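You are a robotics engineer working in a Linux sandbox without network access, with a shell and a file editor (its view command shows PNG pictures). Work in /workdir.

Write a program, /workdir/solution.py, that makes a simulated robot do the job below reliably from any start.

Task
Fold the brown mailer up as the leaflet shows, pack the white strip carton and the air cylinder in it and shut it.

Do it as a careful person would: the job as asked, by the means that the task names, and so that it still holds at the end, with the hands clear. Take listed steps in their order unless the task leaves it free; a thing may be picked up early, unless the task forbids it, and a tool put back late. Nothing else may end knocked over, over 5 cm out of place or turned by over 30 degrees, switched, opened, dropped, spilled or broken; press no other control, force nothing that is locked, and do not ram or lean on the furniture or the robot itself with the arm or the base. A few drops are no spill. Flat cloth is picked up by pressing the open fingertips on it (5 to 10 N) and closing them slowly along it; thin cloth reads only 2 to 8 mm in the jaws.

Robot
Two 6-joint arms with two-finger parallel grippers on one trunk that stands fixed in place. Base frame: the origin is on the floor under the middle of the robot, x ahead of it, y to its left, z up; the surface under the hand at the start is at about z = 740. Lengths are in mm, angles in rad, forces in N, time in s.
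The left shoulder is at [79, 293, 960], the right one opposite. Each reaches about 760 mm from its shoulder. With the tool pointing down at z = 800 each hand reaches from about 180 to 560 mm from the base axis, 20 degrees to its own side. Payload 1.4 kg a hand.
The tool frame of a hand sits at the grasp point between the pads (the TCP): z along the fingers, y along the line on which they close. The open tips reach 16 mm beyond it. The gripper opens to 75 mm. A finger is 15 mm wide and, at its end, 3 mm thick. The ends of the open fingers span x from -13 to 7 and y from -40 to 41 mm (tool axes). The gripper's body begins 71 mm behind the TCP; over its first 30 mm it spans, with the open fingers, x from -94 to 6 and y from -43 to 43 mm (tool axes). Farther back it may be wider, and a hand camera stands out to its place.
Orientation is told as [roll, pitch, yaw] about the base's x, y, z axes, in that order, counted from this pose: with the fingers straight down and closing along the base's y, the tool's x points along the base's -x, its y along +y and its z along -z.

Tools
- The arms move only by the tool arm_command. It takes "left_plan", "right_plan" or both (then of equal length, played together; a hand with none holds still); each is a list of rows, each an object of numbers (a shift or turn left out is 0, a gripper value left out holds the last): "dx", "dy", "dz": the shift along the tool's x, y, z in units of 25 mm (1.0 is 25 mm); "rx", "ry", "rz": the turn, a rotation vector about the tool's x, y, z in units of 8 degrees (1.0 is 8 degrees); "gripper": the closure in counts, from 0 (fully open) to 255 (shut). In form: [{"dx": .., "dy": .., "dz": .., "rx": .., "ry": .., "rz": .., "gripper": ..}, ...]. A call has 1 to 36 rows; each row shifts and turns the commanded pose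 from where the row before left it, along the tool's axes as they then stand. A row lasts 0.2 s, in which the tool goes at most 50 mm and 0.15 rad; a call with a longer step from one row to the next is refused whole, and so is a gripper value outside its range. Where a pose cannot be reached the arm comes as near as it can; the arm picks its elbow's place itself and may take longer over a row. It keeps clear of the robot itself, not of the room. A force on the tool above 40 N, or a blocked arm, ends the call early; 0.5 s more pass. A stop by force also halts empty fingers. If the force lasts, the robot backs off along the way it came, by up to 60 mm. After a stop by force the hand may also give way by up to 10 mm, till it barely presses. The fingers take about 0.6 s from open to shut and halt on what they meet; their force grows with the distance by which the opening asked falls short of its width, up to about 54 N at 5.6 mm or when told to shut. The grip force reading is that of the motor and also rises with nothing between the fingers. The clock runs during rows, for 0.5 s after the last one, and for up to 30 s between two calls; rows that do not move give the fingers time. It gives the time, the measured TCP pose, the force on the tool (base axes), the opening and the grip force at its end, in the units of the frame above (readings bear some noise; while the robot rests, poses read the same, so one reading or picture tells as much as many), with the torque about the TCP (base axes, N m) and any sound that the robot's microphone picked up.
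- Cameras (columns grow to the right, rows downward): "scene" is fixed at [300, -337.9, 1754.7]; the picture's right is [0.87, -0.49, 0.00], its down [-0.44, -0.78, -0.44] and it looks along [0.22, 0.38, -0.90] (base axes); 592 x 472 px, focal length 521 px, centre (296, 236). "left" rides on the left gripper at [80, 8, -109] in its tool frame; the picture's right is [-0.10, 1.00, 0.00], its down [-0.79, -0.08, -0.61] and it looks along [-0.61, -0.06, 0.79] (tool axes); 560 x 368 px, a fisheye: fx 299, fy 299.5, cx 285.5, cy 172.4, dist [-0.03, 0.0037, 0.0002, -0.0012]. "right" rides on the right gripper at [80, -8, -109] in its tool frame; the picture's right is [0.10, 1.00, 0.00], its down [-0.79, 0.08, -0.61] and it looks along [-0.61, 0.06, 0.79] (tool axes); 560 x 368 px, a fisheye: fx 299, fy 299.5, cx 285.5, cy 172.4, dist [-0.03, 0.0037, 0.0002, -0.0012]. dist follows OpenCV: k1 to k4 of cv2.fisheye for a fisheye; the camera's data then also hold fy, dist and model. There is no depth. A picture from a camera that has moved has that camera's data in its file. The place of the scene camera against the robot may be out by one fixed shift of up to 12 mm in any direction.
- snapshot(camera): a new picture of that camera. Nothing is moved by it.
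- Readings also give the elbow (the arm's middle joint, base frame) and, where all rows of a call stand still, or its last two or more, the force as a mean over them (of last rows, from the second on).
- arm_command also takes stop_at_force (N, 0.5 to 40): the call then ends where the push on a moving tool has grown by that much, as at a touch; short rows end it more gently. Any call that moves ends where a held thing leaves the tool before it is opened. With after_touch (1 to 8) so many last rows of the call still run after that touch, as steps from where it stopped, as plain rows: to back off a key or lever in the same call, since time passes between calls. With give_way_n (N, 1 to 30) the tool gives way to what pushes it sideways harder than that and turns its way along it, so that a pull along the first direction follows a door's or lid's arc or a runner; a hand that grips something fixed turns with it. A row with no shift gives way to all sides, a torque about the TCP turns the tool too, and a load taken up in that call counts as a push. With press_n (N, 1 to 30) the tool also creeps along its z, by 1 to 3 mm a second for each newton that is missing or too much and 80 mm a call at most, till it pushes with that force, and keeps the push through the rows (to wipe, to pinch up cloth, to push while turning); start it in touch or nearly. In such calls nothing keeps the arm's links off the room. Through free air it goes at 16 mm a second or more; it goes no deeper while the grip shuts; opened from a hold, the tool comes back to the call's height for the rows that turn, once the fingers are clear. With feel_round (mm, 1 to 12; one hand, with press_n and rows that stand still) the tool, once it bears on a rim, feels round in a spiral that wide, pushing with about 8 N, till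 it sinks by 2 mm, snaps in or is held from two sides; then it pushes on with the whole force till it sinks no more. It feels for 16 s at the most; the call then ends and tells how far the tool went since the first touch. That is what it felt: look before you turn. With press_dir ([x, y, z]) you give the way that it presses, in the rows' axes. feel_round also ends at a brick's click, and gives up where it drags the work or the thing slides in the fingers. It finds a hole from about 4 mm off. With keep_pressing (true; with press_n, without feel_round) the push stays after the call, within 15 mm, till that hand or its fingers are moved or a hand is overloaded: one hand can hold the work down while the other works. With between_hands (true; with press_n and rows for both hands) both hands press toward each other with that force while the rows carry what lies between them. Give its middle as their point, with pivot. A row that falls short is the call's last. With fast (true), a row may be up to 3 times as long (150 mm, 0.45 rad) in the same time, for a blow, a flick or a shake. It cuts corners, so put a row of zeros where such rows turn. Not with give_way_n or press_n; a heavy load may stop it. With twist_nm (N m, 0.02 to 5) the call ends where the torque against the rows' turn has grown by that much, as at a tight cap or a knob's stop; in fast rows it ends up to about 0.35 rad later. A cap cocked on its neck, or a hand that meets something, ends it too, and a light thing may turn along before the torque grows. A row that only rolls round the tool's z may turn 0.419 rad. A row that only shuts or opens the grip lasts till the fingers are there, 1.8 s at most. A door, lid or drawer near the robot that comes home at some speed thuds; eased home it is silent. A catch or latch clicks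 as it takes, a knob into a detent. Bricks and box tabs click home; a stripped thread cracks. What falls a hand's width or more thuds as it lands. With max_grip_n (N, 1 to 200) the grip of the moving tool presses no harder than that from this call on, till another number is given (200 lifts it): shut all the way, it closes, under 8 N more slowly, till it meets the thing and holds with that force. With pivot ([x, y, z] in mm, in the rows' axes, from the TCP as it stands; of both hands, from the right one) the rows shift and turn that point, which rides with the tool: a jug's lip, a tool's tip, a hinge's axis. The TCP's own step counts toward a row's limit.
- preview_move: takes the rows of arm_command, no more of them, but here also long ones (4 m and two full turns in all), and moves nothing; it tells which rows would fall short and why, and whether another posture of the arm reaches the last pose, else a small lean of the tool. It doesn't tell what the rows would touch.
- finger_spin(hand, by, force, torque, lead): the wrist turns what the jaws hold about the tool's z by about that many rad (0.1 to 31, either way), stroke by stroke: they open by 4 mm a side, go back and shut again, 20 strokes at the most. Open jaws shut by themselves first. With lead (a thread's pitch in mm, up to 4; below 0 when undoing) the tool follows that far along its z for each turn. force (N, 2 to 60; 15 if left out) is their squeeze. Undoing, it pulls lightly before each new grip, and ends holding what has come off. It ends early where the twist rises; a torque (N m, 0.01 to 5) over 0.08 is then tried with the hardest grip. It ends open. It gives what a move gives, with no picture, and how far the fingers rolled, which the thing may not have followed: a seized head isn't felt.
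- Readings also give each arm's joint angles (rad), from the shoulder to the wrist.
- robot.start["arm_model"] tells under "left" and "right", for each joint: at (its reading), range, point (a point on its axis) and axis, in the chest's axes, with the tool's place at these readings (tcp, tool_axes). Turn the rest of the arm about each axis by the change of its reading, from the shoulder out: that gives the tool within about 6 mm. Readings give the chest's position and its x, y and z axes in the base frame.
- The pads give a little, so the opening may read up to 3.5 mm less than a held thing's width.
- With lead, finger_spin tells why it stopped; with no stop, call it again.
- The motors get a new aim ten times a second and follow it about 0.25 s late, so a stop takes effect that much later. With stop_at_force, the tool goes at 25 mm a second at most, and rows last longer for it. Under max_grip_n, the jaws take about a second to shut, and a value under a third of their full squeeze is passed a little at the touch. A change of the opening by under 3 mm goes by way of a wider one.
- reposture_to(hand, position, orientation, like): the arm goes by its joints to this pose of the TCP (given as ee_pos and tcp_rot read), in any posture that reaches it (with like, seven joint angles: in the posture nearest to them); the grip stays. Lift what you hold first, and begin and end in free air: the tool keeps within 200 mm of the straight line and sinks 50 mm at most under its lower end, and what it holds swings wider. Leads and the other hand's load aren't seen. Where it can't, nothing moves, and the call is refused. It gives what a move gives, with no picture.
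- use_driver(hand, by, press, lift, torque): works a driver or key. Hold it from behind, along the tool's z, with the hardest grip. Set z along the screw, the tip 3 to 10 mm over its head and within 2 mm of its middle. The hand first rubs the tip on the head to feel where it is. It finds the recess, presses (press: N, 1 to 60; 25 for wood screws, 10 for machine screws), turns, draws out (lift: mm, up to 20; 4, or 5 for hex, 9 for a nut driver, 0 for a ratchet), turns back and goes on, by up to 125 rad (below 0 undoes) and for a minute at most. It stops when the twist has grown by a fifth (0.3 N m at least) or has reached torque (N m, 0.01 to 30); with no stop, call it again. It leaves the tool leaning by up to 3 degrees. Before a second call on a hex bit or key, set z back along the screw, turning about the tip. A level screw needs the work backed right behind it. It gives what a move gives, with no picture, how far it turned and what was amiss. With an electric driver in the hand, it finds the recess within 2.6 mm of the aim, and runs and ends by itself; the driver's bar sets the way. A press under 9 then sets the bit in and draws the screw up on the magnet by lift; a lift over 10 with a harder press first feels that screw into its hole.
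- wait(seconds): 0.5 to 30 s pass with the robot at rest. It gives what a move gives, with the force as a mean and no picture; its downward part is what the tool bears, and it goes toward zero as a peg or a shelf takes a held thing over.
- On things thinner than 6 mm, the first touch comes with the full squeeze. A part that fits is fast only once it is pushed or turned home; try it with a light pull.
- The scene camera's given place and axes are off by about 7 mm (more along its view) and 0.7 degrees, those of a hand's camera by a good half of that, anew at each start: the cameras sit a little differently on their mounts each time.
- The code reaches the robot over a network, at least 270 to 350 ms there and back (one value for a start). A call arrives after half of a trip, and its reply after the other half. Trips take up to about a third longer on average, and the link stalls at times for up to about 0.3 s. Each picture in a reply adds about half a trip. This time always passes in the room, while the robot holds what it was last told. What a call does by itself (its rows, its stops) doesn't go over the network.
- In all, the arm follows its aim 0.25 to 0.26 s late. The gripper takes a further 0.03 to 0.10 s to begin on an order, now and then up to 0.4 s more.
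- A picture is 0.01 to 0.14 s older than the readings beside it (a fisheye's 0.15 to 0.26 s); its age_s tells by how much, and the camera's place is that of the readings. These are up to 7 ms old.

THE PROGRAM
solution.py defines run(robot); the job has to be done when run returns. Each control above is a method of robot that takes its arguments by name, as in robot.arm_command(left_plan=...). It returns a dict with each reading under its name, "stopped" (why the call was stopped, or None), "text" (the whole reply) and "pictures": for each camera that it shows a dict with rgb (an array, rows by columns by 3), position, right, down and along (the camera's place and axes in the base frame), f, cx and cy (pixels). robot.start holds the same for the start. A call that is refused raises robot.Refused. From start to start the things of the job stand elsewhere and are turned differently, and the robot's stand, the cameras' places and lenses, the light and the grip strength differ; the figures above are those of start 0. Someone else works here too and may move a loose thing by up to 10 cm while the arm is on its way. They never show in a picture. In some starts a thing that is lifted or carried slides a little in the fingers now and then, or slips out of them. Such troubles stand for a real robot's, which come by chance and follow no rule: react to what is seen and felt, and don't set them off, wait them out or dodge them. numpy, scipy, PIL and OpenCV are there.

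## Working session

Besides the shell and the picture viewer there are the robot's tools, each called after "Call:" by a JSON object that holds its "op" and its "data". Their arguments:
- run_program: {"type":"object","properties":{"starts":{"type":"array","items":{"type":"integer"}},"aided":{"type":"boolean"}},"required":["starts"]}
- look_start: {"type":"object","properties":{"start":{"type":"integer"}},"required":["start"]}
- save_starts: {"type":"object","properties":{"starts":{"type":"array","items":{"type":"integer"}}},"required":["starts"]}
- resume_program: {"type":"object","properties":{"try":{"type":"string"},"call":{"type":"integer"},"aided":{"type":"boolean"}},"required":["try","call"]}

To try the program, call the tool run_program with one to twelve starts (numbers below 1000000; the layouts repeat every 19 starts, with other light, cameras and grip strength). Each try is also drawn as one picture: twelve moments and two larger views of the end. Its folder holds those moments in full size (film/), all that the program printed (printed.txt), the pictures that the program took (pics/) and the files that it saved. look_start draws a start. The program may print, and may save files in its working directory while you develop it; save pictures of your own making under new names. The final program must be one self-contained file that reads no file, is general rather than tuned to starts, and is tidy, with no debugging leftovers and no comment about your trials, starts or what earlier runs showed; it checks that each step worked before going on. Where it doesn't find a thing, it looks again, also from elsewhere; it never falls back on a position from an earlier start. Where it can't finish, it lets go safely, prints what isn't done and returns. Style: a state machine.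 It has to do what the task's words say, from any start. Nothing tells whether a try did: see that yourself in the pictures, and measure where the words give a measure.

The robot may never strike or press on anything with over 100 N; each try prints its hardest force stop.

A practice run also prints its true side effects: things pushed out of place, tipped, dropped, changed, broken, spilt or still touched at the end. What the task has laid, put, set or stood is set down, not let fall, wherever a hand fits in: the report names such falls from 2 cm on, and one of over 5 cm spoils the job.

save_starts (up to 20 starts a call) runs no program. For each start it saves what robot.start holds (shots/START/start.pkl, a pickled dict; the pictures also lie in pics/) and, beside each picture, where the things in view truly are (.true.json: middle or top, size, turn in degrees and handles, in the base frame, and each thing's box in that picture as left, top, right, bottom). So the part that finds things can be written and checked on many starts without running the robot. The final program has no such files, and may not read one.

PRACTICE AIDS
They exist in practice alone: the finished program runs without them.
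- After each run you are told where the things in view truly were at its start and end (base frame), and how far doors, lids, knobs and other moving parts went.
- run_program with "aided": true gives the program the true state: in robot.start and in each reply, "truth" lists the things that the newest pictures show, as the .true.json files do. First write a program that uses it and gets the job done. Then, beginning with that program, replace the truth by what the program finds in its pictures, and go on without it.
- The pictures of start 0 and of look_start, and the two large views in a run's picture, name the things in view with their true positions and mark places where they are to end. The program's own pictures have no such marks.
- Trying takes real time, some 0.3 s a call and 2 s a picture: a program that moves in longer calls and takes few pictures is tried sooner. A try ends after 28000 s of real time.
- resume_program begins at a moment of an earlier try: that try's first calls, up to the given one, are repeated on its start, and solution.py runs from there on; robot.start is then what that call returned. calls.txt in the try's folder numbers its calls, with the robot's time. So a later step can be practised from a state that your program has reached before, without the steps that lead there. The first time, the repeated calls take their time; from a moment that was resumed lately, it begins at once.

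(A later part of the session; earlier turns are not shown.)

```bash
cd /workdir; sed -n 1,330p src/e_job.py
```

```text
# ---------------------------------------------------------------- the job

SIDEWAYS = (340, -55, 90)      # where the mailer lies while its front and back walls are raised
STRAIGHT = (370, 15, 0)         # and where it stands from then on
WORK_AREA = [(100, -130), (300, -315), (465, -315), (570, -265), (590, 0), (570, 285), (470, 345), (325, 345), (100, 130)]
PARKS = {'carton': (555, -300), 'cylinder': (535, 340)}
ASIDE = {'left': Way((300, 410, 1045), aim(0, 22), width=OPEN), 'right': Way((230, -540, 1045), aim(-40, 22), width=OPEN)}
MATCH = .62                    # how well an item's print has to be matched
PINCH = 0.3                    # the opening to ask for on card
FRONT, BACK, SIDE = (59, 121.5), (59, 122, 237, 293), (103.4, 166.4, 173.2, 234.7)


def on_wall(x, hinge, angle, r, R, push=0, off=3, **rest):
    """The fingertip on the outside of a wall that stands at that angle on the crease y = hinge."""
    along = np.array([0, cosd(angle), sind(angle)])
    out = np.array([0, sind(angle), -cosd(angle)])
    return Way((x, hinge, CARD / 2) + r * along + off * out, R, push=-push * out, **rest)


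def on_panel(name, point, angles, R, push=0, off=3, **rest):
    """The fingertip on the outside of a panel, at a point that is told as the blank lies flat."""
    T = panel_poses(angles)[name]
    return Way(apply(T, (*point, -off)), R, push=push * T[:3, 2], **rest)


def by_edge(x, creases, angles, tilt=0, deep=18, pull=0, down=0, width=PINCH):
    """The jaws on the free edge of a strip of panels; its creases and, last, its edge lie flat at the given y."""
    P, turned = np.array([x, creases[0], CARD / 2]), 0
    for angle, length in zip(angles, np.diff(creases)):
        turned += angle
        along = np.array([0, cosd(turned), sind(turned)])
        P = P + length * along
    return Way(P - deep * along, lean(90 - turned, 0, tilt), push=pull * along + (0, 0, -down), width=width)


def over(grip):
    """The way above a grip from which the hand's camera sees the whole item."""
    return grip.but(P=(45 * np.sign(grip.R[0, 0]) + 85 * -grip.R[0, 2], 0, 100), width=OPEN)


def footprint(name, margin=0):
    return [(x, y, 0) for x, y in band(-ITEMS[name][0] / 2 - margin, ITEMS[name][0] / 2 + margin, ITEMS[name][1] / 2 + margin)]


class Floor:
    """A map of the table, in cells of 4 mm."""

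    POINTS = np.dstack([*np.meshgrid(np.arange(0, 800, 4.), np.arange(-600, 600, 4.)), np.full((300, 200), TABLE)])

    @staticmethod
    def cells(*polygons):
        mask = np.zeros((300, 200), np.uint8)
        for P in polygons:
            cv2.fillPoly(mask, [((np.array(P)[:, :2] + (0, 600)) / 4).round().astype(np.int32)], 1)
        return mask > 0


class Job:
    def __init__(self, robot):
        self.arms = Arms(robot)
        self.eyes = Eyes(self.arms)
        self.box, self.angles, self.items = np.eye(4), {}, {}

    @property
    def frame(self):
        """The mailer's frame, turned by quarters to lie about as the robot's does."""
        return self.box @ pose(R=rz(-90 * round(yaw_of(self.box) / 90)))

    def move(self, paths, **how):
        """Takes hands through ways that are given for the left hand in the working frame."""
        self.arms.go({h: [w.sided(h).moved(self.frame) for w in ways] for h, ways in paths.items()}, **how)

    def firmly(self, hand, ways, **how):
        """Takes a hand through ways one by one, and makes up for how far it is held back."""
        more = np.zeros(3)
        for way in ways:
            self.move({hand: [way.shifted(*more)]}, **how)
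            lag = self.arms.lag(hand) @ self.frame[:3, :3] * (1, SIGN[hand], 1)
            more = np.clip(more + .7 * (lag - more), -20, 20)

    def here(self, hand):
        return self.arms.way[hand].moved(inv(self.frame)).sided(hand)

    def see(self, shift=10, turn=3, **doubts):
        """Fits the mailer's pose and angles to a new picture. A doubt tells how far an angle may be from its known value."""
        names, box, known = list(PANELS)[1:], self.box, self.angles
        sigma = np.array([doubts.get(n.replace(' ', '_'), 7 if n in known else 1.5) for n in names])
        mean = np.array([known.get(n, 0) for n in names])
        state = lambda u: (box @ pose((shift * u[0], shift * u[1], 0), rz(turn * u[2])), dict(zip(names, mean + sigma * u[3:])))
        u, covariance, share = settle([self.eyes.look('scene')], state, 3 + len(names))
        self.box, angles = state(u)
        self.angles = {n: angles[n] for n in known}
        #% self.arms.robot.compare(self, angles, dict(zip(['x', 'y', 'yaw'] + names, np.sqrt(np.diag(covariance)) * np.r_[shift, shift, turn, sigma])), share)

    def stand_aside(self):
        """Takes the hands straight up and then out of the scene camera's view of the table."""
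        for h in HANDS:
            way = self.arms.way[h].but(push=(0, 0, 0))
            if gap(way.T, ASIDE[h].T)[0] > 30:
                self.arms.go({h: [way.but(P=(*way.P[:2], min(way.P[2] + 110, ASIDE[h].P[2])))]})
                self.arms.travel(h, ASIDE[h])

    def viewpoint(self, hand, R, taken):
        """A way, far from those taken, from which the hand's camera sees much of the flat blank."""
        def worth(way):
            P = apply(inv(way.T @ self.arms.model[hand].lens) @ self.box, OUTLINE_POINT)
            pixels = np.abs(lens(self.arms.robot.start['pictures'][hand], P) - (280, 160))
            seen = (pixels < (250, 140)).all(1) & (np.linalg.norm(P, axis=1) < 450)
            return seen.sum() + .2 * min([np.linalg.norm(way.P - other.P) for other in taken] + [150])
        ways = [Way(P, R).sided(hand) for P in itertools.product(range(280, 461, 45), range(-100, 261, 45), (815, 880))]
        return next(way for way in sorted(ways, key=worth, reverse=True) if self.arms.reaches(hand, way, 20))

    def survey(self):
        """Finds the blank and, by views of it, the errors of the arms and the cameras."""
        self.stand_aside()
        scene = self.eyes.look('scene')
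        box = scene.find_blank()
        if box is None:
            raise Trouble('the blank was not found')
        self.box, shots = box, []
        for h in HANDS:
            ways = []
            for stance in ((0, -90, 30), (0, -55, 0), (50, -10, 0), (55, 0, 25), (15, 0, 25), (10, 55, 0), (0, 0, 0)):
                ways.append(self.viewpoint(h, lean(*stance), ways))
                self.arms.travel(h, ways[-1], rest=2)
                view = self.eyes.look(h)
                shots.append((h, self.arms.joints(h), view))
            self.arms.travel(h, ASIDE[h])
        box = self.eyes.calibrate(box, scene, shots)
        if box is None:
            raise Trouble('the views of the blank do not agree')
        self.box = box
        #% self.arms.robot.gauge(self)
        return 'clear_table'

    def find(self, name):
        """Looks for an item all over the table, with the arms out of the way."""
        self.stand_aside()
        view = self.eyes.look('scene')
        value, place = view.find_item(name, (450, 200 * SIGN[ITEM_HAND[name]]), 400)
        #% self.arms.robot.compare_item(name, value, place)
        if value < MATCH:
            raise Trouble(f'the {name} was not found')
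        self.items[name] = place
        flat = view.cover(self.box, self.angles) | view.fill([view.pixels(apply(place, footprint(name, 22)))])
        self.eyes.note_room(view.bare() | ndimage.binary_dilation(flat, iterations=4))

    def holds(self, name, goal):
        """The best grip on an item (in its own frame) with which it can be set at the goal, and its pose there."""
        hand, place = ITEM_HAND[name], self.items[name]
        grips = [(abs(shift) + abs(tilt), Way((shift, 0, 7), aim(heading, tilt))) for heading in (0, 180)
                 for shift in (0, -20, 20, -40, 40) for tilt in (0, 15, -15, 30, -30, 42) if abs(shift) < ITEMS[name][0] / 3]
        options = [(cost + 15 * (self.eyes.risk(grip.moved(place)) + self.eyes.risk(grip.moved(T))), grip, T)
                   for cost, grip in grips for T in (goal, goal @ pose(R=rz(180)))]
        for _, grip, T in sorted(options, key=lambda option: option[0]):
            if all(self.arms.reaches(hand, way) for way in (grip.moved(place), over(grip).moved(place), grip.moved(T), grip.moved(T).shifted(z=85))):
                return grip, T
        return None, None

    def look_at(self, name, near, reach, level=0):
        """An item's pose as its hand's camera sees it near a point, or None."""
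        value, place = self.eyes.look(ITEM_HAND[name]).find_item(name, near, reach, level)
        #% self.arms.robot.compare_item(name, value, place)
        return place if value > MATCH else None

    def pick(self, name, goal):
        """Takes an item so that it can be set down at the goal. Gives the hand's ways at both places."""
        hand = ITEM_HAND[name]
        for _ in range(6):
            place = self.items[name]
            grip, turned = self.holds(name, goal)
            if grip is None:
                self.fetch(name)
                continue
            self.arms.travel(hand, over(grip).moved(place), rest=1)
            seen = self.look_at(name, place[:3, 3], 110)
            if seen is None:
                self.find(name)
                continue
            self.items[name] = seen @ pose(R=rz(180 * (abs(yaw_of(inv(place) @ seen)) > 90)))
            if gap(place, self.items[name])[0] > 15 or gap(place, self.items[name])[1] > .17:
                continue
            start = grip.moved(self.items[name])
            self.arms.go({hand: [start.shifted(z=45), start]}, step=22, rest=1)
            self.arms.go({hand: [start.but(width=0)]}, rest=3, max_grip_n=30)
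            if abs(self.arms.width(hand) - ITEMS[name][1]) < 6:
                return start, grip.moved(turned)
            self.arms.go({hand: [start.but(width=OPEN)]}, rest=2, max_grip_n=200)
            self.arms.go({hand: [start.shifted(z=85)]})
        raise Trouble(f'the {name} could not be picked up')

    def fetch(self, name):
        """Draws an item that can't be gripped where it lies toward its parking place, under a fingertip."""
        hand, (length, _, height) = ITEM_HAND[name], ITEMS[name]
        ends = apply(self.items[name], [(s * (length / 2 - 22), 0, height) for s in (1, -1)])
        P = min(ends, key=lambda end: self.arms.span(hand, end))
        step = unit(np.r_[np.subtract(PARKS[name], (70, 0)) - P[:2], 0])
        at = lambda far, z, push: Way(P + far * step + (0, 0, z), self.arms.stance(hand, P + far * step), push=push, width=0)
        self.arms.travel(hand, at(0, 70, (0, 0, 0)))
        self.arms.go({hand: [at(0, 12, (0, 0, 0))]}, rest=1)
        self.arms.go({hand: [at(0, 0, (0, 0, -3.5)), at(110, 0, 1.5 * step + (0, 0, -3.5))]}, step=10)
        self.arms.go({hand: [at(110, 0, (0, 0, 0)), at(110, 70, (0, 0, 0))]}, step=15)
        self.find(name)

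    def transfer(self, name, goal, height, room=30, via=None):
        """Picks an item up and sets it down at the goal, coming from the point via. The jaws open by `room` there."""
        hand = ITEM_HAND[name]
        for _ in range(6):
            start, end = self.pick(name, goal)
            try:
                self.arms.go({hand: [start.shifted(z=height)]}, step=30, keep=True)
                self.arms.travel(hand, end.shifted(z=height) if via is None else end.but(P=(*via[:2], end.P[2] + height)), keep=True)
                self.arms.go({hand: [end.shifted(z=height), end.shifted(z=14)]}, step=25, keep=True)
                if self.arms.width(hand) > ITEMS[name][1] - 6:
                    break
            except Slip:
                pass
            self.arms.go({hand: [self.arms.way[hand].shifted(z=20)]}, max_grip_n=200)
            self.find(name)
        else:
            raise Trouble(f'the {name} keeps slipping out of the jaws')
        self.arms.go({hand: [end.but(push=(0, 0, -2))]}, step=8, rest=1)
        self.arms.go({hand: [end.but(width=min(ITEMS[name][1] + room, OPEN))]}, rest=2, max_grip_n=200)
        self.arms.go({hand: [end.shifted(z=30), end.shifted(z=95)]}, step=20)
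        self.items[name] = goal

    def clear_table(self):
        """Moves the items out of the room that the work needs, to bare parts of the table."""
        stops = [blend(self.box, on_table(*SIDEWAYS), s) for s in np.linspace(0, 1, 25)]
        panels = [np.c_[outline, np.zeros(len(outline))] for _, _, _, outline in PANELS.values()]
        needed = Floor.cells(WORK_AREA) | ndimage.binary_dilation(Floor.cells(*[apply(T, P) for T in stops for P in panels]), iterations=5)
        for name in ITEMS:
            self.find(name)
        for name in ITEMS:
            if (needed & Floor.cells(apply(self.items[name], footprint(name)))).any():
                self.transfer(name, self.parking(name, needed), 35)
        return 'turn_blank'

    def parking(self, name, needed):
        """A place for an item outside the needed cells, from which its hand can easily take it again."""
        hand, options = ITEM_HAND[name], []
        for x, y, yaw in itertools.product(range(-300, 91, 15), range(-90, 91, 15), (0, 25, -25, 50, -50, 90)):
            spot = on_table(*np.add(PARKS[name], (x, y)), yaw)
            if not (needed & Floor.cells(apply(spot, footprint(name, 6)))).any() and self.eyes.clear(Floor.POINTS[Floor.cells(apply(spot, footprint(name, 20)))]).mean() > .99:
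                options.append((math.hypot(x, y) + abs(yaw) / 2 + 15 * self.eyes.risk(Way((0, 0, 7), aim(0, 20)).moved(spot)), spot))
        for _, spot in sorted(options, key=lambda option: option[0]):
            if any(self.arms.reaches(hand, Way((0, 0, 7), aim(0, tilt)).moved(spot)) for tilt in (0, 15, 30)):
                #% print('park', name, spot[:2, 3], yaw_of(spot))
                return spot
        raise Trouble(f'there is no room for the {name}')

    def drag(self, goal):
        """Slides the flat blank toward the goal under two fingertips, set far apart on small panels."""
        spots = [(x, s * y, CARD) for x, y in ((-90, 127), (0, 135), (90, 127), (185, 115), (265, 0), (-90, 0)) for s in (1, -1)]
        for share in (1, .7, .5, .3):
            stops = [blend(self.box, goal, s) for s in np.linspace(0, share, 7)]
            tracks = [np.array([apply(T, spot) for T in stops]) for spot in spots]
            handy = {h: [t for t in tracks if t[:, 0].min() > 268 and self.arms.span(h, t).max() < 530] for h in HANDS}
            pairs = [((a - b)[:, 1].min(), a, b) for a in handy['left'] for b in handy['right']]
            apart, *pair = max(pairs, key=lambda p: p[0], default=(0,))
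            if apart > 190:
                break
        else:
            raise Trouble('the blank lies out of reach')
        ways = {h: [Way(P, self.arms.stance(h, P), push=2.5 * unit(v + 1e-6) + (0, 0, -4.5), width=0)
                    for P, v in zip(track, np.gradient(track, axis=0))] for h, track in zip(HANDS, pair)}
        both = lambda k, *legs: {h: [ways[h][k].shifted(z=z).but(push=(0, 0, -f)) for z, f in legs] for h in HANDS}
        self.arms.go(both(0, (45, 0), (10, 0)))
        self.arms.go(both(0, (0, 0), (0, 4.5)), step=6)
        self.arms.go(ways, step=16, turn=.08)
        self.arms.go(both(-1, (0, 4), (0, 0), (10, 0), (45, 0)), step=15)
        self.arms.go({h: [Way((330, 270, TABLE + 130), aim(), width=0).sided(h)] for h in HANDS})
        self.box = stops[-1]

    def turn_blank(self):
        x, y, yaw = SIDEWAYS
        left = yaw - yaw_of(self.box)
        if abs(left) < 5 and np.hypot(*(self.box[:2, 3] - (x, y))) < 12:
            self.arms.anchor()
            return 'crease_back'
        stages = max(1, math.ceil(abs(left) / 62))
        goal = blend(self.box, on_table(x, y, yaw), 1 / stages)
        self.drag(blend(self.box, goal, 1.15))
        self.see(20, 8)
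        return 'turn_blank'

    def pinch(self, hand, grip, wide=50):
        """Shuts the jaws, which stand round a card, and tells whether they hold it."""
        self.move({hand: [grip.but(width=wide)]}, step=10)
        self.move({hand: [grip]}, rest=1)
        if self.arms.width(hand) > 1.2:
            return True
        self.move({hand: [grip.but(width=wide)]})
        return False

    def scoop(self, hand, y, grip):
        """Slides one jaw along the table under a raised edge at y and takes the edge. Tells whether that worked."""
        low = lambda dy, z: Way((grip.P[0], y + dy, z), lean(54), (0, 28, 16), width=56)
        self.move({hand: [low(18, 16), low(10, 4)]}, step=20)
        self.move({hand: [low(-15, 4)]}, step=7)
        #@ **self.arms.later
        if abs(self.frame[:3, 1] @ self.arms.lag(hand)) < 9 and self.pinch(hand, grip, 56):
            return True
        self.move({hand: [low(20, 20)]})
        return False

    def take_edge(self, hand, creases, lifted, grip):
        """Takes the free edge of a flat strip of panels between the jaws, which end at the grip.

        A fingertip is pressed against the edge, rolled in under it and lifts it till the creases stand at
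        the angles `lifted`. The edge then stays far enough off the table for a jaw to go under it.
        """
        x, y = grip.P[0], creases[-1]
        pry = lambda dy, z, out, heading, tilt, *push: Way((x, y + dy, z), lean(out, heading, tilt), (6.5, -3, 16), (0, *push), 0)
        arc = [by_edge(x, creases, s * np.array(lifted), deep=14).P for s in (.7, 1)]
        for _ in range(5):
            self.move({hand: [pry(14, 40, 14, 6, 0, 0, 0), pry(11, 14, 14, 6, 0, 0, 0)]})
            self.move({hand: [pry(7, 0, 14, 6, 0, 0, -2), pry(0, 0, 14, 6, 0, -5, -2)]}, step=4)
            self.move({hand: [pry(0, 0, 14, 6, 0, -8, -1), pry(0, 5, 14, 6, -8, -8, 0), pry(0, 10, 14, 6, -25, -8, 0), pry(0, 11, 16, -15, -25, -8, 0),
                              pry(-1, 18, 38, -15, -25, -4, 0), pry(-3, 32, 54, -15, -22, -3, 0)]}, step=4)
            self.move({hand: [pry(-15, 42, 58, -10, -15, -1, 0), *[pry(P[1] - y, P[2], 56, -3, -5, 0, 0) for P in arc]]}, step=9, turn=.1)
            self.move({hand: [pry(arc[0][1] - y, arc[0][2], 56, 0, 0, 0, 0), pry(16, 45, 54, 0, 0, 0, 0)]}, step=20)
            if self.scoop(hand, y, grip):
                return
        raise Trouble('an edge of the blank could not be lifted')

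    def pin_from_front(self):
        hold = Way((-15, 20, CARD), lean(52), (0, 3, 16), width=0)
        self.move({'right': [hold.but(P=(-15, 80, 70), R=lean(35)), hold.shifted(z=14)]}, rest=1)
        self.move({'right': [hold, hold.but(push=(0, 0, -16))]}, step=5)
```

```bash
cd /workdir; sed -n 331,648p src/e_job.py
```

```text
    def crease_back(self):
        x = 0
        self.move({'left': [Way((x, 300, 90), lean(14, 6), width=0)]})
        self.pin_from_front()
        arc = lambda *angles, **how: by_edge(x, BACK, angles, **how)
        #@ later=dict(back=9, lid=10, flap=9)
        self.take_edge('left', BACK, (29, 13, 4), arc(12, 4, 2))
        #@ back=80, lid=2, flap=0
        self.move({'left': [arc(18, 6, 2, pull=2), *[arc(a, 3, 0, pull=3) for a in (28, 40, 53, 66)], arc(82, 1, 0, pull=2)]}, step=12)
        self.arms.robot.snapshot(camera='scene')
        #@ back=48, lid=0
        self.move({'left': [arc(66, 0, 0), arc(48, 0, 0)]}, step=20)
        return 'crease_front'

    def crease_front(self):
        """Tips the blank by its lid, so that the right hand can take the front wall and give it a first bend."""
        x, tip = -15, 26
        arc = lambda *angles, **how: by_edge(0, BACK, angles, **how)
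        self.move({'right': [Way((-15, 30, 20), lean(55)), Way((x, 140, 75), lean(50))]})
        #@ M=self.box @ about((59, 0, 0), (0, 1, 0), 13), later={}
        self.move({'left': [arc(32, 0, 0), arc(17, 0, 0)]}, step=12)
        self.arms.robot.snapshot(camera='scene')
        if not self.scoop('right', 120, by_edge(x, (-59, 121.5), [tip])):
            raise Trouble('the front wall was not caught')
        self.move({'left': [arc(17, 0, 0, width=50), arc(22, 0, 0, deep=-20, width=50).but(R=lean(60))]}, step=20)
        bend = lambda angle, **how: by_edge(x, FRONT, [angle], **how)
        #@ front=34
        self.move({'right': [bend(32), bend(42, down=2.5)]}, step=8)
        self.arms.robot.snapshot(camera='scene')
        #@ front=19
        self.move({'right': [bend(30), bend(30, width=30), bend(30, deep=-15, width=30), Way((x, 130, 75), lean(45))]}, step=12)
        self.angles.update(back=45, lid=3, flap=0, front=12)
        self.see(15, 4, back=12)
        return 'back_wall'

    def back_wall(self):
        x = -10
        self.pin_from_front()
        push = lambda *steps: [on_wall(x, 59, a, 52, lean(l), f, width=0) for a, l, f in steps]
        self.move({'left': [Way((x, 290, 90), lean(62), width=0), Way((x, 220, 45), lean(68))] + [push((48, 72, 0))[0].shifted(y=25, z=-8)]})
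        #@ back=100
        self.move({'left': push((48, 72, 0), (60, 68, 1), (75, 60, 3), (88, 52, 5), (100, 45, 6))}, step=8)
        #@ back=140
        self.move({'left': push((115, 35, 7), (128, 25, 8), (140, 15, 12))}, step=8)
        self.arms.robot.snapshot(camera='scene')
        self.arms.wait(8)
        #@ back=84
        self.move({'left': push((125, 25, 4), (105, 40, 2), (84, 50, 0)) + [Way((x, 90, 55), lean(50))]}, step=12)
        self.angles['back'] = 83
        self.see()
        return 'front_wall'

    def front_wall(self):
        x = np.clip(314 - apply(self.frame, (0, -59, 0))[0], -32, 0)
        hold = Way((x + 77, 10, CARD), lean(0, 0, 3), width=0)
        self.move({'left': [Way((-25, 170, 110), lean(25)), Way((-40, 170, 215), lean(10, 0, 20)), Way((-20, 120, 258), lean(10, 0, 35)),
                            Way((10, 0, 258), lean(20, 0, 35)), Way((20, 0, 110), lean(0, 0, 10)), hold.shifted(z=14)],
                   'right': [Way((-15, 30, 25), lean(50)), Way((x, 140, 60), lean(50)), Way((x, 142, 18), lean(56))]}, rest=1)
        self.move({'left': [hold, hold.but(push=(0, 0, -16))]}, step=5)
        push = lambda *steps: [on_wall(x, 59, a, r, lean(l, 0, t), f, width=0) for a, r, l, t, f in steps]
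        #@ front=30
        self.move({'right': [Way((x, 132, 4), lean(54), width=0), Way((x, 110, 5), lean(54)), Way((x, 100, 18), lean(58))]}, step=8)
        #@ front=90
        self.move({'right': push((48, 48, 62, 0, 3), (70, 52, 60, 8, 4), (90, 52, 58, 12, 5))}, step=8, turn=.08)
        #@ front=140
        self.move({'right': push((110, 52, 56, 12, 5.5), (126, 52, 53, 12, 7), (140, 52, 50, 12, 10))}, step=8)
        self.arms.robot.snapshot(camera='scene')
        self.arms.wait(8)
        #@ front=84
        self.move({'right': push((125, 52, 52, 12, 4), (105, 52, 52, 10, 2), (84, 52, 50, 8, 0)) + [Way((x, 95, 62), lean(45))]}, step=12)
        self.angles['front'] = 83
        self.see()
        return 'turn_back'

    def carry(self, goal, heading):
        """Takes the mailer by its front wall and slides it to the goal."""
        slant = 90 - self.angles['front']
        grip = Way((-59 - 38 * sind(slant), 0, 38), ry(-slant) @ aim(heading), width=40).moved(self.box)
        self.arms.go({'right': [grip.shifted(z=55), grip]}, rest=1)
        self.arms.go({'right': [grip.but(width=PINCH)]}, rest=1)
        move = goal @ inv(self.box)
        #@ M=goal
        self.arms.go({'right': [grip.but(width=PINCH).moved(blend(self.box, goal, s) @ inv(self.box)) for s in np.linspace(0, 1, 5)[1:]]}, step=15, turn=.08)
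        self.box = goal
        self.arms.go({'right': [grip.moved(move)]}, rest=1)
        self.arms.go({'right': [grip.moved(move).shifted(z=55)]})

    def turn_back(self):
        """Turns the mailer by its front wall till the lid is on the far side."""
        self.move({'left': [self.here('left').but(push=(0, 0, 0)), Way((35, 5, 130), lean(0, 0, 15)), Way((10, 10, 258), lean(20, 0, 35)), Way((-20, 120, 258), lean(10, 0, 35)),
                            Way((-60, 330, 200), lean(0, 0, 10))],
                   'right': [Way((-10, 140, 95), lean(25))]})
        self.see()
        self.carry(blend(self.box, on_table(*STRAIGHT), .5), -90)
        self.arms.go({'right': [Way((-115, 0, 95), aim(0)).moved(self.box), Way((-65, 0, 95), aim(90)).moved(self.box)]})
        self.see()
        self.carry(on_table(*STRAIGHT), 90)
        self.see()
        return 'ears'

    def rise(self, hand):
        """Takes a hand out of the box and to its own side."""
        now = self.here(hand).but(push=(0, 0, 0))
        return [now, now.but(P=(now.P[0] - 25, now.P[1] + 12, max(95, now.P[2]))), Way((-45, 200, 130), lean(20, 0, 15))]

    def hold(self, hand, z=CARD):
        """Pins the base to the table, through what lies on it up to the height z."""
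        way = Way((-14, 8 - z / 3, z), lean(23 - z / 5, 0, 25), (6.5, 3, 16), width=0)
        self.move({hand: [way.but(P=(-45, 150, 110)), way.but(P=(-40, 20, 95)), way.shifted(z=14)]})
        self.move({hand: [way, way.but(push=(0, 0, -16))]}, step=5)

    def front_ear(self, hand):
        at = lambda a, out, heading, back, f, off=4: on_panel('left front ear', (-83, 142), {**self.angles, 'left front ear': a}, lean(out, heading, 0, back), f, off, width=0)
        first = at(0, 10, 68, 20, 0, 18)
        self.move({hand: [first.shifted(z=70), first]})
        #@ **{hand + ' front ear': 70}
        self.move({hand: [at(0, 10, 68, 20, 0), at(35, 15, 58, 18, 1), at(70, 25, 35, 16, 1.5)]}, step=9)
        #@ **{hand + ' front ear': 140}
        self.move({hand: [at(95, 32, 15, 18, 1.5), at(120, 38, 0, 18, 1.5), at(140, 42, 0, 16, 2)]}, step=9)
        self.arms.robot.snapshot(camera='scene')
        self.arms.wait(7)
        #@ **{hand + ' front ear': 83}
        self.move({hand: [at(110, 40, 0, 18, 1), at(83, 40, 0, 18, 0, 10), at(83, 45, 0, 10, 0, 60).shifted(z=10)]}, step=15)

    def back_ear(self, hand):
        at = lambda a, out, tilt, f, off=6: on_panel('left back ear', (86, 142), {**self.angles, 'left back ear': a}, lean(out, 0, tilt), f, off, width=0)
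        first = at(0, 62, -8, 0, 20)
        self.move({hand: [first.shifted(-60, 50, 15), first.shifted(0, 45, 10), first]})
        #@ **{hand + ' back ear': 70}
        self.move({hand: [at(0, 62, -8, 0), at(35, 62, 0, 1), at(70, 62, 12, 2)]}, step=9)
        #@ **{hand + ' back ear': 140}
        self.move({hand: [at(95, 62, 24, 2.5), at(120, 60, 30, 3), at(148, 63, 32, 4.5)]}, step=9)
        self.arms.robot.snapshot(camera='scene')
        self.arms.wait(7)
        #@ **{hand + ' back ear': 83}
        self.move({hand: [at(110, 60, 30, 1), at(83, 55, 20, 0, 12), at(83, 45, 15, 0, 60).shifted(-20, 0, 15)]}, step=15)

    def nudge_walls(self, hand):
        """Pushes the front and back walls upright again."""
        back = lambda a, y, f=0, off=8: on_panel('back', (160, y), {'back': a}, lean(62, 0, -10), f, off, width=0)
        #@ back=66
        self.move({hand: [back(66, 165, 0, 20).shifted(x=-50, z=-20), back(66, 165, 0, 16), back(66, 108, 0, 16)]}, step=20)
        #@ back=92
        self.move({hand: [back(93, 108, 1)]}, step=8, rest=2)
        #@ back=83
        self.move({hand: [back(78, 108), back(78, 170, 0, 12)]}, step=15)
        front = lambda a, y, f=0, off=4: on_panel('front', (-106, y), {'front': a}, lean(10, 62, 0, 20), f, off, width=0)
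        #@ front=66
        self.move({hand: [Way((20, 180, 70), lean(40, 20, 0, 10)), front(66, 150, 0, 14).shifted(z=20), front(66, 70, 0, 14)]}, step=25)
        #@ front=92
        self.move({hand: [front(92, 70, 2)]}, step=8, rest=2)
        #@ front=83
        self.move({hand: [front(78, 70), front(78, 90, 0, 8).shifted(z=50)]}, step=15)

    def ears(self):
        for hand in ('right', 'left'):
            self.move({h: self.rise(h) for h in HANDS})
            self.hold(OTHER[hand])
            self.front_ear(hand)
            self.back_ear(hand)
            self.angles.update({f'{hand} front ear': 86, f'{hand} back ear': 80, 'back': 66, 'front': 72})
            self.see()
        self.nudge_walls('left')
        self.angles.update(back=81, front=81)
        self.see()
        return 'crease_side left'

    def crease_side(self, hand):
        """Raises a side wall by its edge, then bends the inner wall against the outer one."""
        arc = lambda outer, bend, **how: by_edge(-6, SIDE, (outer, bend / 2, bend / 2), 24, **how)
        if self.arms.way[OTHER[hand]].push[2] > -10:
            self.move({h: self.rise(h) for h in HANDS})
            self.hold(OTHER[hand])
        self.move({hand: [Way((-6, 245, 100), lean(12), width=0)]})
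        #@ later={hand + ' outer': 12, hand + ' top': 9, hand + ' inner': 9}
        self.take_edge(hand, SIDE, (32, 8, 7), arc(24, 10))
        #@ **{hand + ' outer': 82, hand + ' top': 0, hand + ' inner': 0}
        self.move({hand: [arc(45, 6, pull=2), arc(65, 4, pull=2), arc(82, 2, pull=1)]}, step=10)
        self.arms.robot.snapshot(camera='scene')
        self.arms.wait(2)
        #@ **{hand + ' outer': 25, hand + ' top': 20, hand + ' inner': 20}
        self.move({hand: [arc(55, 10), arc(25, 40, down=1.5)]}, step=10)
        self.move({OTHER[hand]: self.rise(OTHER[hand])})
        #@ **{hand + ' outer': 0, hand + ' top': 59, hand + ' inner': 59}
        self.move({hand: [arc(2, 65, down=2.5), arc(0, 90, down=3), arc(0, 118, down=3)]}, step=8)
        self.arms.robot.snapshot(camera='scene')
        self.arms.wait(4)
        #@ **{hand + ' outer': 35, hand + ' top': 36, hand + ' inner': 36}
        self.move({hand: [arc(15, 90, down=1), arc(35, 72)]}, step=10)
        #@ **{hand + ' outer': 42}
        self.move({hand: [arc(38, 72, width=45), arc(42, 66, deep=-25, width=45), Way((-20, 215, 150), lean(15, 0, 18))]}, step=15)
        self.angles.update({f'{hand} outer': 21, f'{hand} top': 1, f'{hand} inner': 60})
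        self.see()
        return f'roll_side {hand}'

    def roll_side(self, hand):
        """Leads the inner wall over with the tip of one jaw. The other jaw comes to back the outer wall, and they squeeze both home."""
        x, r = -6, 36
        def lead(outer, bend, out, tilt, push=0, off=2, width=None):
            angles = {'left outer': outer, 'left top': bend * bend / 400, 'left inner': bend - bend * bend / 400}
            way = on_panel('left inner', (x, SIDE[2] + r), angles, lean(out, 0, tilt), push, off)
            width = width or (SIDE[0] + 2 - way.P[1]) / cosd(out)
            return way.but(at=(0, -width / 2, 16), width=width)
        self.hold(OTHER[hand])
        outer = self.angles[f'{hand} outer']
        first = lead(outer, 60, 58, 12, 0, 22, 50)
        self.move({hand: [first.shifted(y=25, z=70), first]})
        #@ **{hand + ' outer': 86, hand + ' top': 10, hand + ' inner': 85}
        self.move({hand: [lead(outer, 60, 58, 12, 0, 2, 50), lead(45, 70, 54, 14, 1.5, 2, 52), lead(70, 82, 46, 18, 2.2, 2, 54), lead(86, 95, 36, 22, 2.6, 2, 52)]}, step=9)
        self.arms.robot.snapshot(camera='scene')
        #@ **{hand + ' outer': 90, hand + ' top': 75, hand + ' inner': 100}
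        self.firmly(hand, [lead(90, bend, out, tilt).but(push=(0, -1.5, -down)) for bend, out, tilt, down in
                           ((100, 33, 23, 2.5), (112, 28, 25, 3), (124, 23, 27, 3), (136, 18, 28, 2.5), (148, 13, 28, 2), (160, 8, 28, 1), (172, 3, 28, 0))], step=4)
        self.arms.robot.snapshot(camera='scene')
        home = lead(90, 178, 0, 28)
        self.move({hand: [home.but(width=3)]}, rest=3)
        self.arms.robot.snapshot(camera='scene')
        self.move({hand: [home.but(width=3, push=(0, 0, -5))]}, rest=3)
        self.move({hand: [home.but(width=28)]}, rest=2)
        self.move({hand: [home.shifted(-12, 0, 65).but(width=28)] + self.rise(hand)[2:]})
        self.angles.update({f'{hand} outer': 90, f'{hand} top': 90, f'{hand} inner': 90, 'back': 88, 'front': 88})
        self.see()
        return 'crease_side right' if hand == 'left' else 'pack'

    def pack(self):
        self.move({h: self.rise(h) for h in HANDS})
        self.transfer('carton', self.box @ pose((0, 0, CARD), rz(90)), 85, 9, apply(self.box, (-5, -230, 0)))
        shove = lambda x, z, f=0: Way((x, 0, z), lean(0, -90, 0, 8), push=(f, 0, 0), width=0)
        self.move({'right': [shove(-28, 90), shove(-30, 12)]}, step=20)
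        self.move({'right': [shove(7, 12, .5)]}, step=8, rest=1)
        self.move({'right': [shove(-8, 14), shove(-10, 95)] + self.rise('right')[2:]}, step=25)
        self.see()
        self.transfer('cylinder', self.box @ pose((-17, 0, CARD), rz(90)), 85, 8, apply(self.box, (-17, 230, 0)))
        self.move({'left': self.rise('left')})
        self.see()
        return 'wing left'

    def wing(self, hand):
        """Leads a wing of the lid round with the tip of one jaw and squeezes it against the lid, which the other jaw backs."""
        def lead(angle, push=0, off=2, width=None):
            way = on_panel('left wing', (172, 131), {**self.angles, 'left wing': angle}, lean(60, 88), push, off)
            width = width or on_panel('lid', (172, 0), self.angles, DOWN).P[0] - way.P[0]
            return way.but(at=(3, width / 2, 16), width=width)
        self.move({h: self.rise(h) for h in HANDS})
        self.hold(OTHER[hand], CARD + ITEMS['cylinder'][2])
        first = lead(0, 0, 22, width=30)
        self.move({hand: [first.shifted(-50, 75, 10), first.shifted(0, 55, 5), first]})
        #@ **{hand + ' wing': 70}
        self.move({hand: [lead(0, 0, 5, width=30), lead(30, 2.5, 5, width=45), lead(70, 2, 3, 56)]}, step=8)
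        self.arms.robot.snapshot(camera='scene')
        #@ **{hand + ' wing': 135}
        self.firmly(hand, [lead(90, 1.5, width=52), lead(105, 1.5), lead(120, 1), lead(135)], step=5)
        self.move({hand: [lead(146)]}, step=5)
        self.arms.robot.snapshot(camera='scene')
        self.arms.wait(7)
        #@ **{hand + ' wing': 80}
        self.move({hand: [lead(120, width=48), lead(95, width=56), lead(80, 0, 8, width=60), lead(80, 0, 50, width=60)]}, step=12)
        self.angles[f'{hand} wing'] = 80
        self.see()
        return 'wing right' if hand == 'left' else 'flap'

    def flap(self):
        """Takes the tuck flap by its end and gives it a first bend."""
        def grip(angle, out=0, width=PINCH):
            T = panel_poses({**self.angles, 'lid': self.angles['lid'] - max(angle - 45, 0) / 5, 'flap': angle})['flap']
            upright = panel_poses({'back': 90})['flap']
            return Way((275, 70, CARD / 2), upright[:3, :3].T @ lean(62, -90), width=width).shifted(y=out).moved(T)
        self.move({h: self.rise(h) for h in HANDS})
        self.move({'left': [grip(0, 110, 40).shifted(x=-50), grip(0, 50, 40), grip(0, 0, 40)]}, step=25, rest=1)
        self.move({'left': [grip(0)]}, rest=1)
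        #@ flap=84, lid=-3
        self.move({'left': [grip(a).but(push=(0, 0, -2)) for a in (15, 35, 55, 70, 84)]}, step=8, turn=.1)
        self.arms.robot.snapshot(camera='scene')
        self.arms.wait(2)
        #@ flap=50, lid=5
        self.move({'left': [grip(68), grip(52)]}, step=12)
        self.move({'left': [grip(52, 0, 20), grip(52, 60, 20)]}, step=20)
        self.angles['flap'] = 50
        self.see()
        return 'tuck'

    def tuck(self):
        """Leads the flap down till the jaws span it and the lid as a wedge, carries that behind the front wall and presses the lid home."""
        def tips(lid, flap, reach):
            angles = {**self.angles, 'lid': lid, 'flap': flap}
            return on_panel('flap', (237 + 36, 0), angles, DOWN, off=1).P, on_panel('lid', (237 - reach, 0), angles, DOWN, off=1).P
        def lead(flap, tilt, width, up=0, down=0):
            P = tips(self.angles['lid'], flap, 0)[0]
            return Way(P + (0, 0, up), ry(-tilt) @ lean(20, -90), (5, -width / 2, 16), (0, 0, -down), width)
        def wedge(lid, flap, reach, push):
            front, back = tips(lid, flap, reach)
            width, tilt = np.linalg.norm(back - front), math.degrees(math.atan2(*(back - front)[::-2]))
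            return Way(back, ry(-tilt) @ lean(20, -90), (5, width / 2, 16), push * np.array([sind(lid), 0, -cosd(lid)]), width)
        start = self.angles['lid']
        self.move({'left': [lead(50, 10, 55, 40).shifted(-20, 130, 0), lead(50, 10, 55, 40), lead(50, 10, 55, 12)]})
        #@ flap=105
        self.move({'left': [lead(50, 10, 55), lead(72, 8, 52, 0, 2), lead(90, 5, 48, 0, 3), lead(105, 3, 44, 0, 3)]}, step=6)
        self.arms.robot.snapshot(camera='scene')
        for lid, flap, reach, push in ((start + 8, 113, 20, 3), (start + 20, 115, 28, 3), (38, 115, 34, 2.5), (50, 115, 36, 1.5), (60, 115, 36, 1), (70, 113, 36, .5)):
            #@ lid=lid, flap=flap
            self.move({'left': [wedge(lid, flap, reach, push)]}, step=5)
            self.arms.robot.snapshot(camera='scene')
        def press(lid, down=0, up=0):
            P = tips(lid, 90, 36)[1]
            return Way(P + (0, 0, up), ry(-22) @ lean(20, -90), (5, 32, 16), (0, 0, -down), 64)
        #@ flap=100
        self.move({'left': [press(71, 1)]}, step=5)
        #@ lid=92, flap=90
        self.move({'left': [press(82, 2), press(92, 5)]}, step=5, rest=2)
        self.arms.robot.snapshot(camera='scene')
        self.arms.wait(10)
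        self.move({'left': [press(92), press(92, 0, 15)]}, step=4)
        self.stand_aside()
        self.angles.update(lid=90, flap=90)
        self.see()
        self.arms.wait(20)
        self.see()
```

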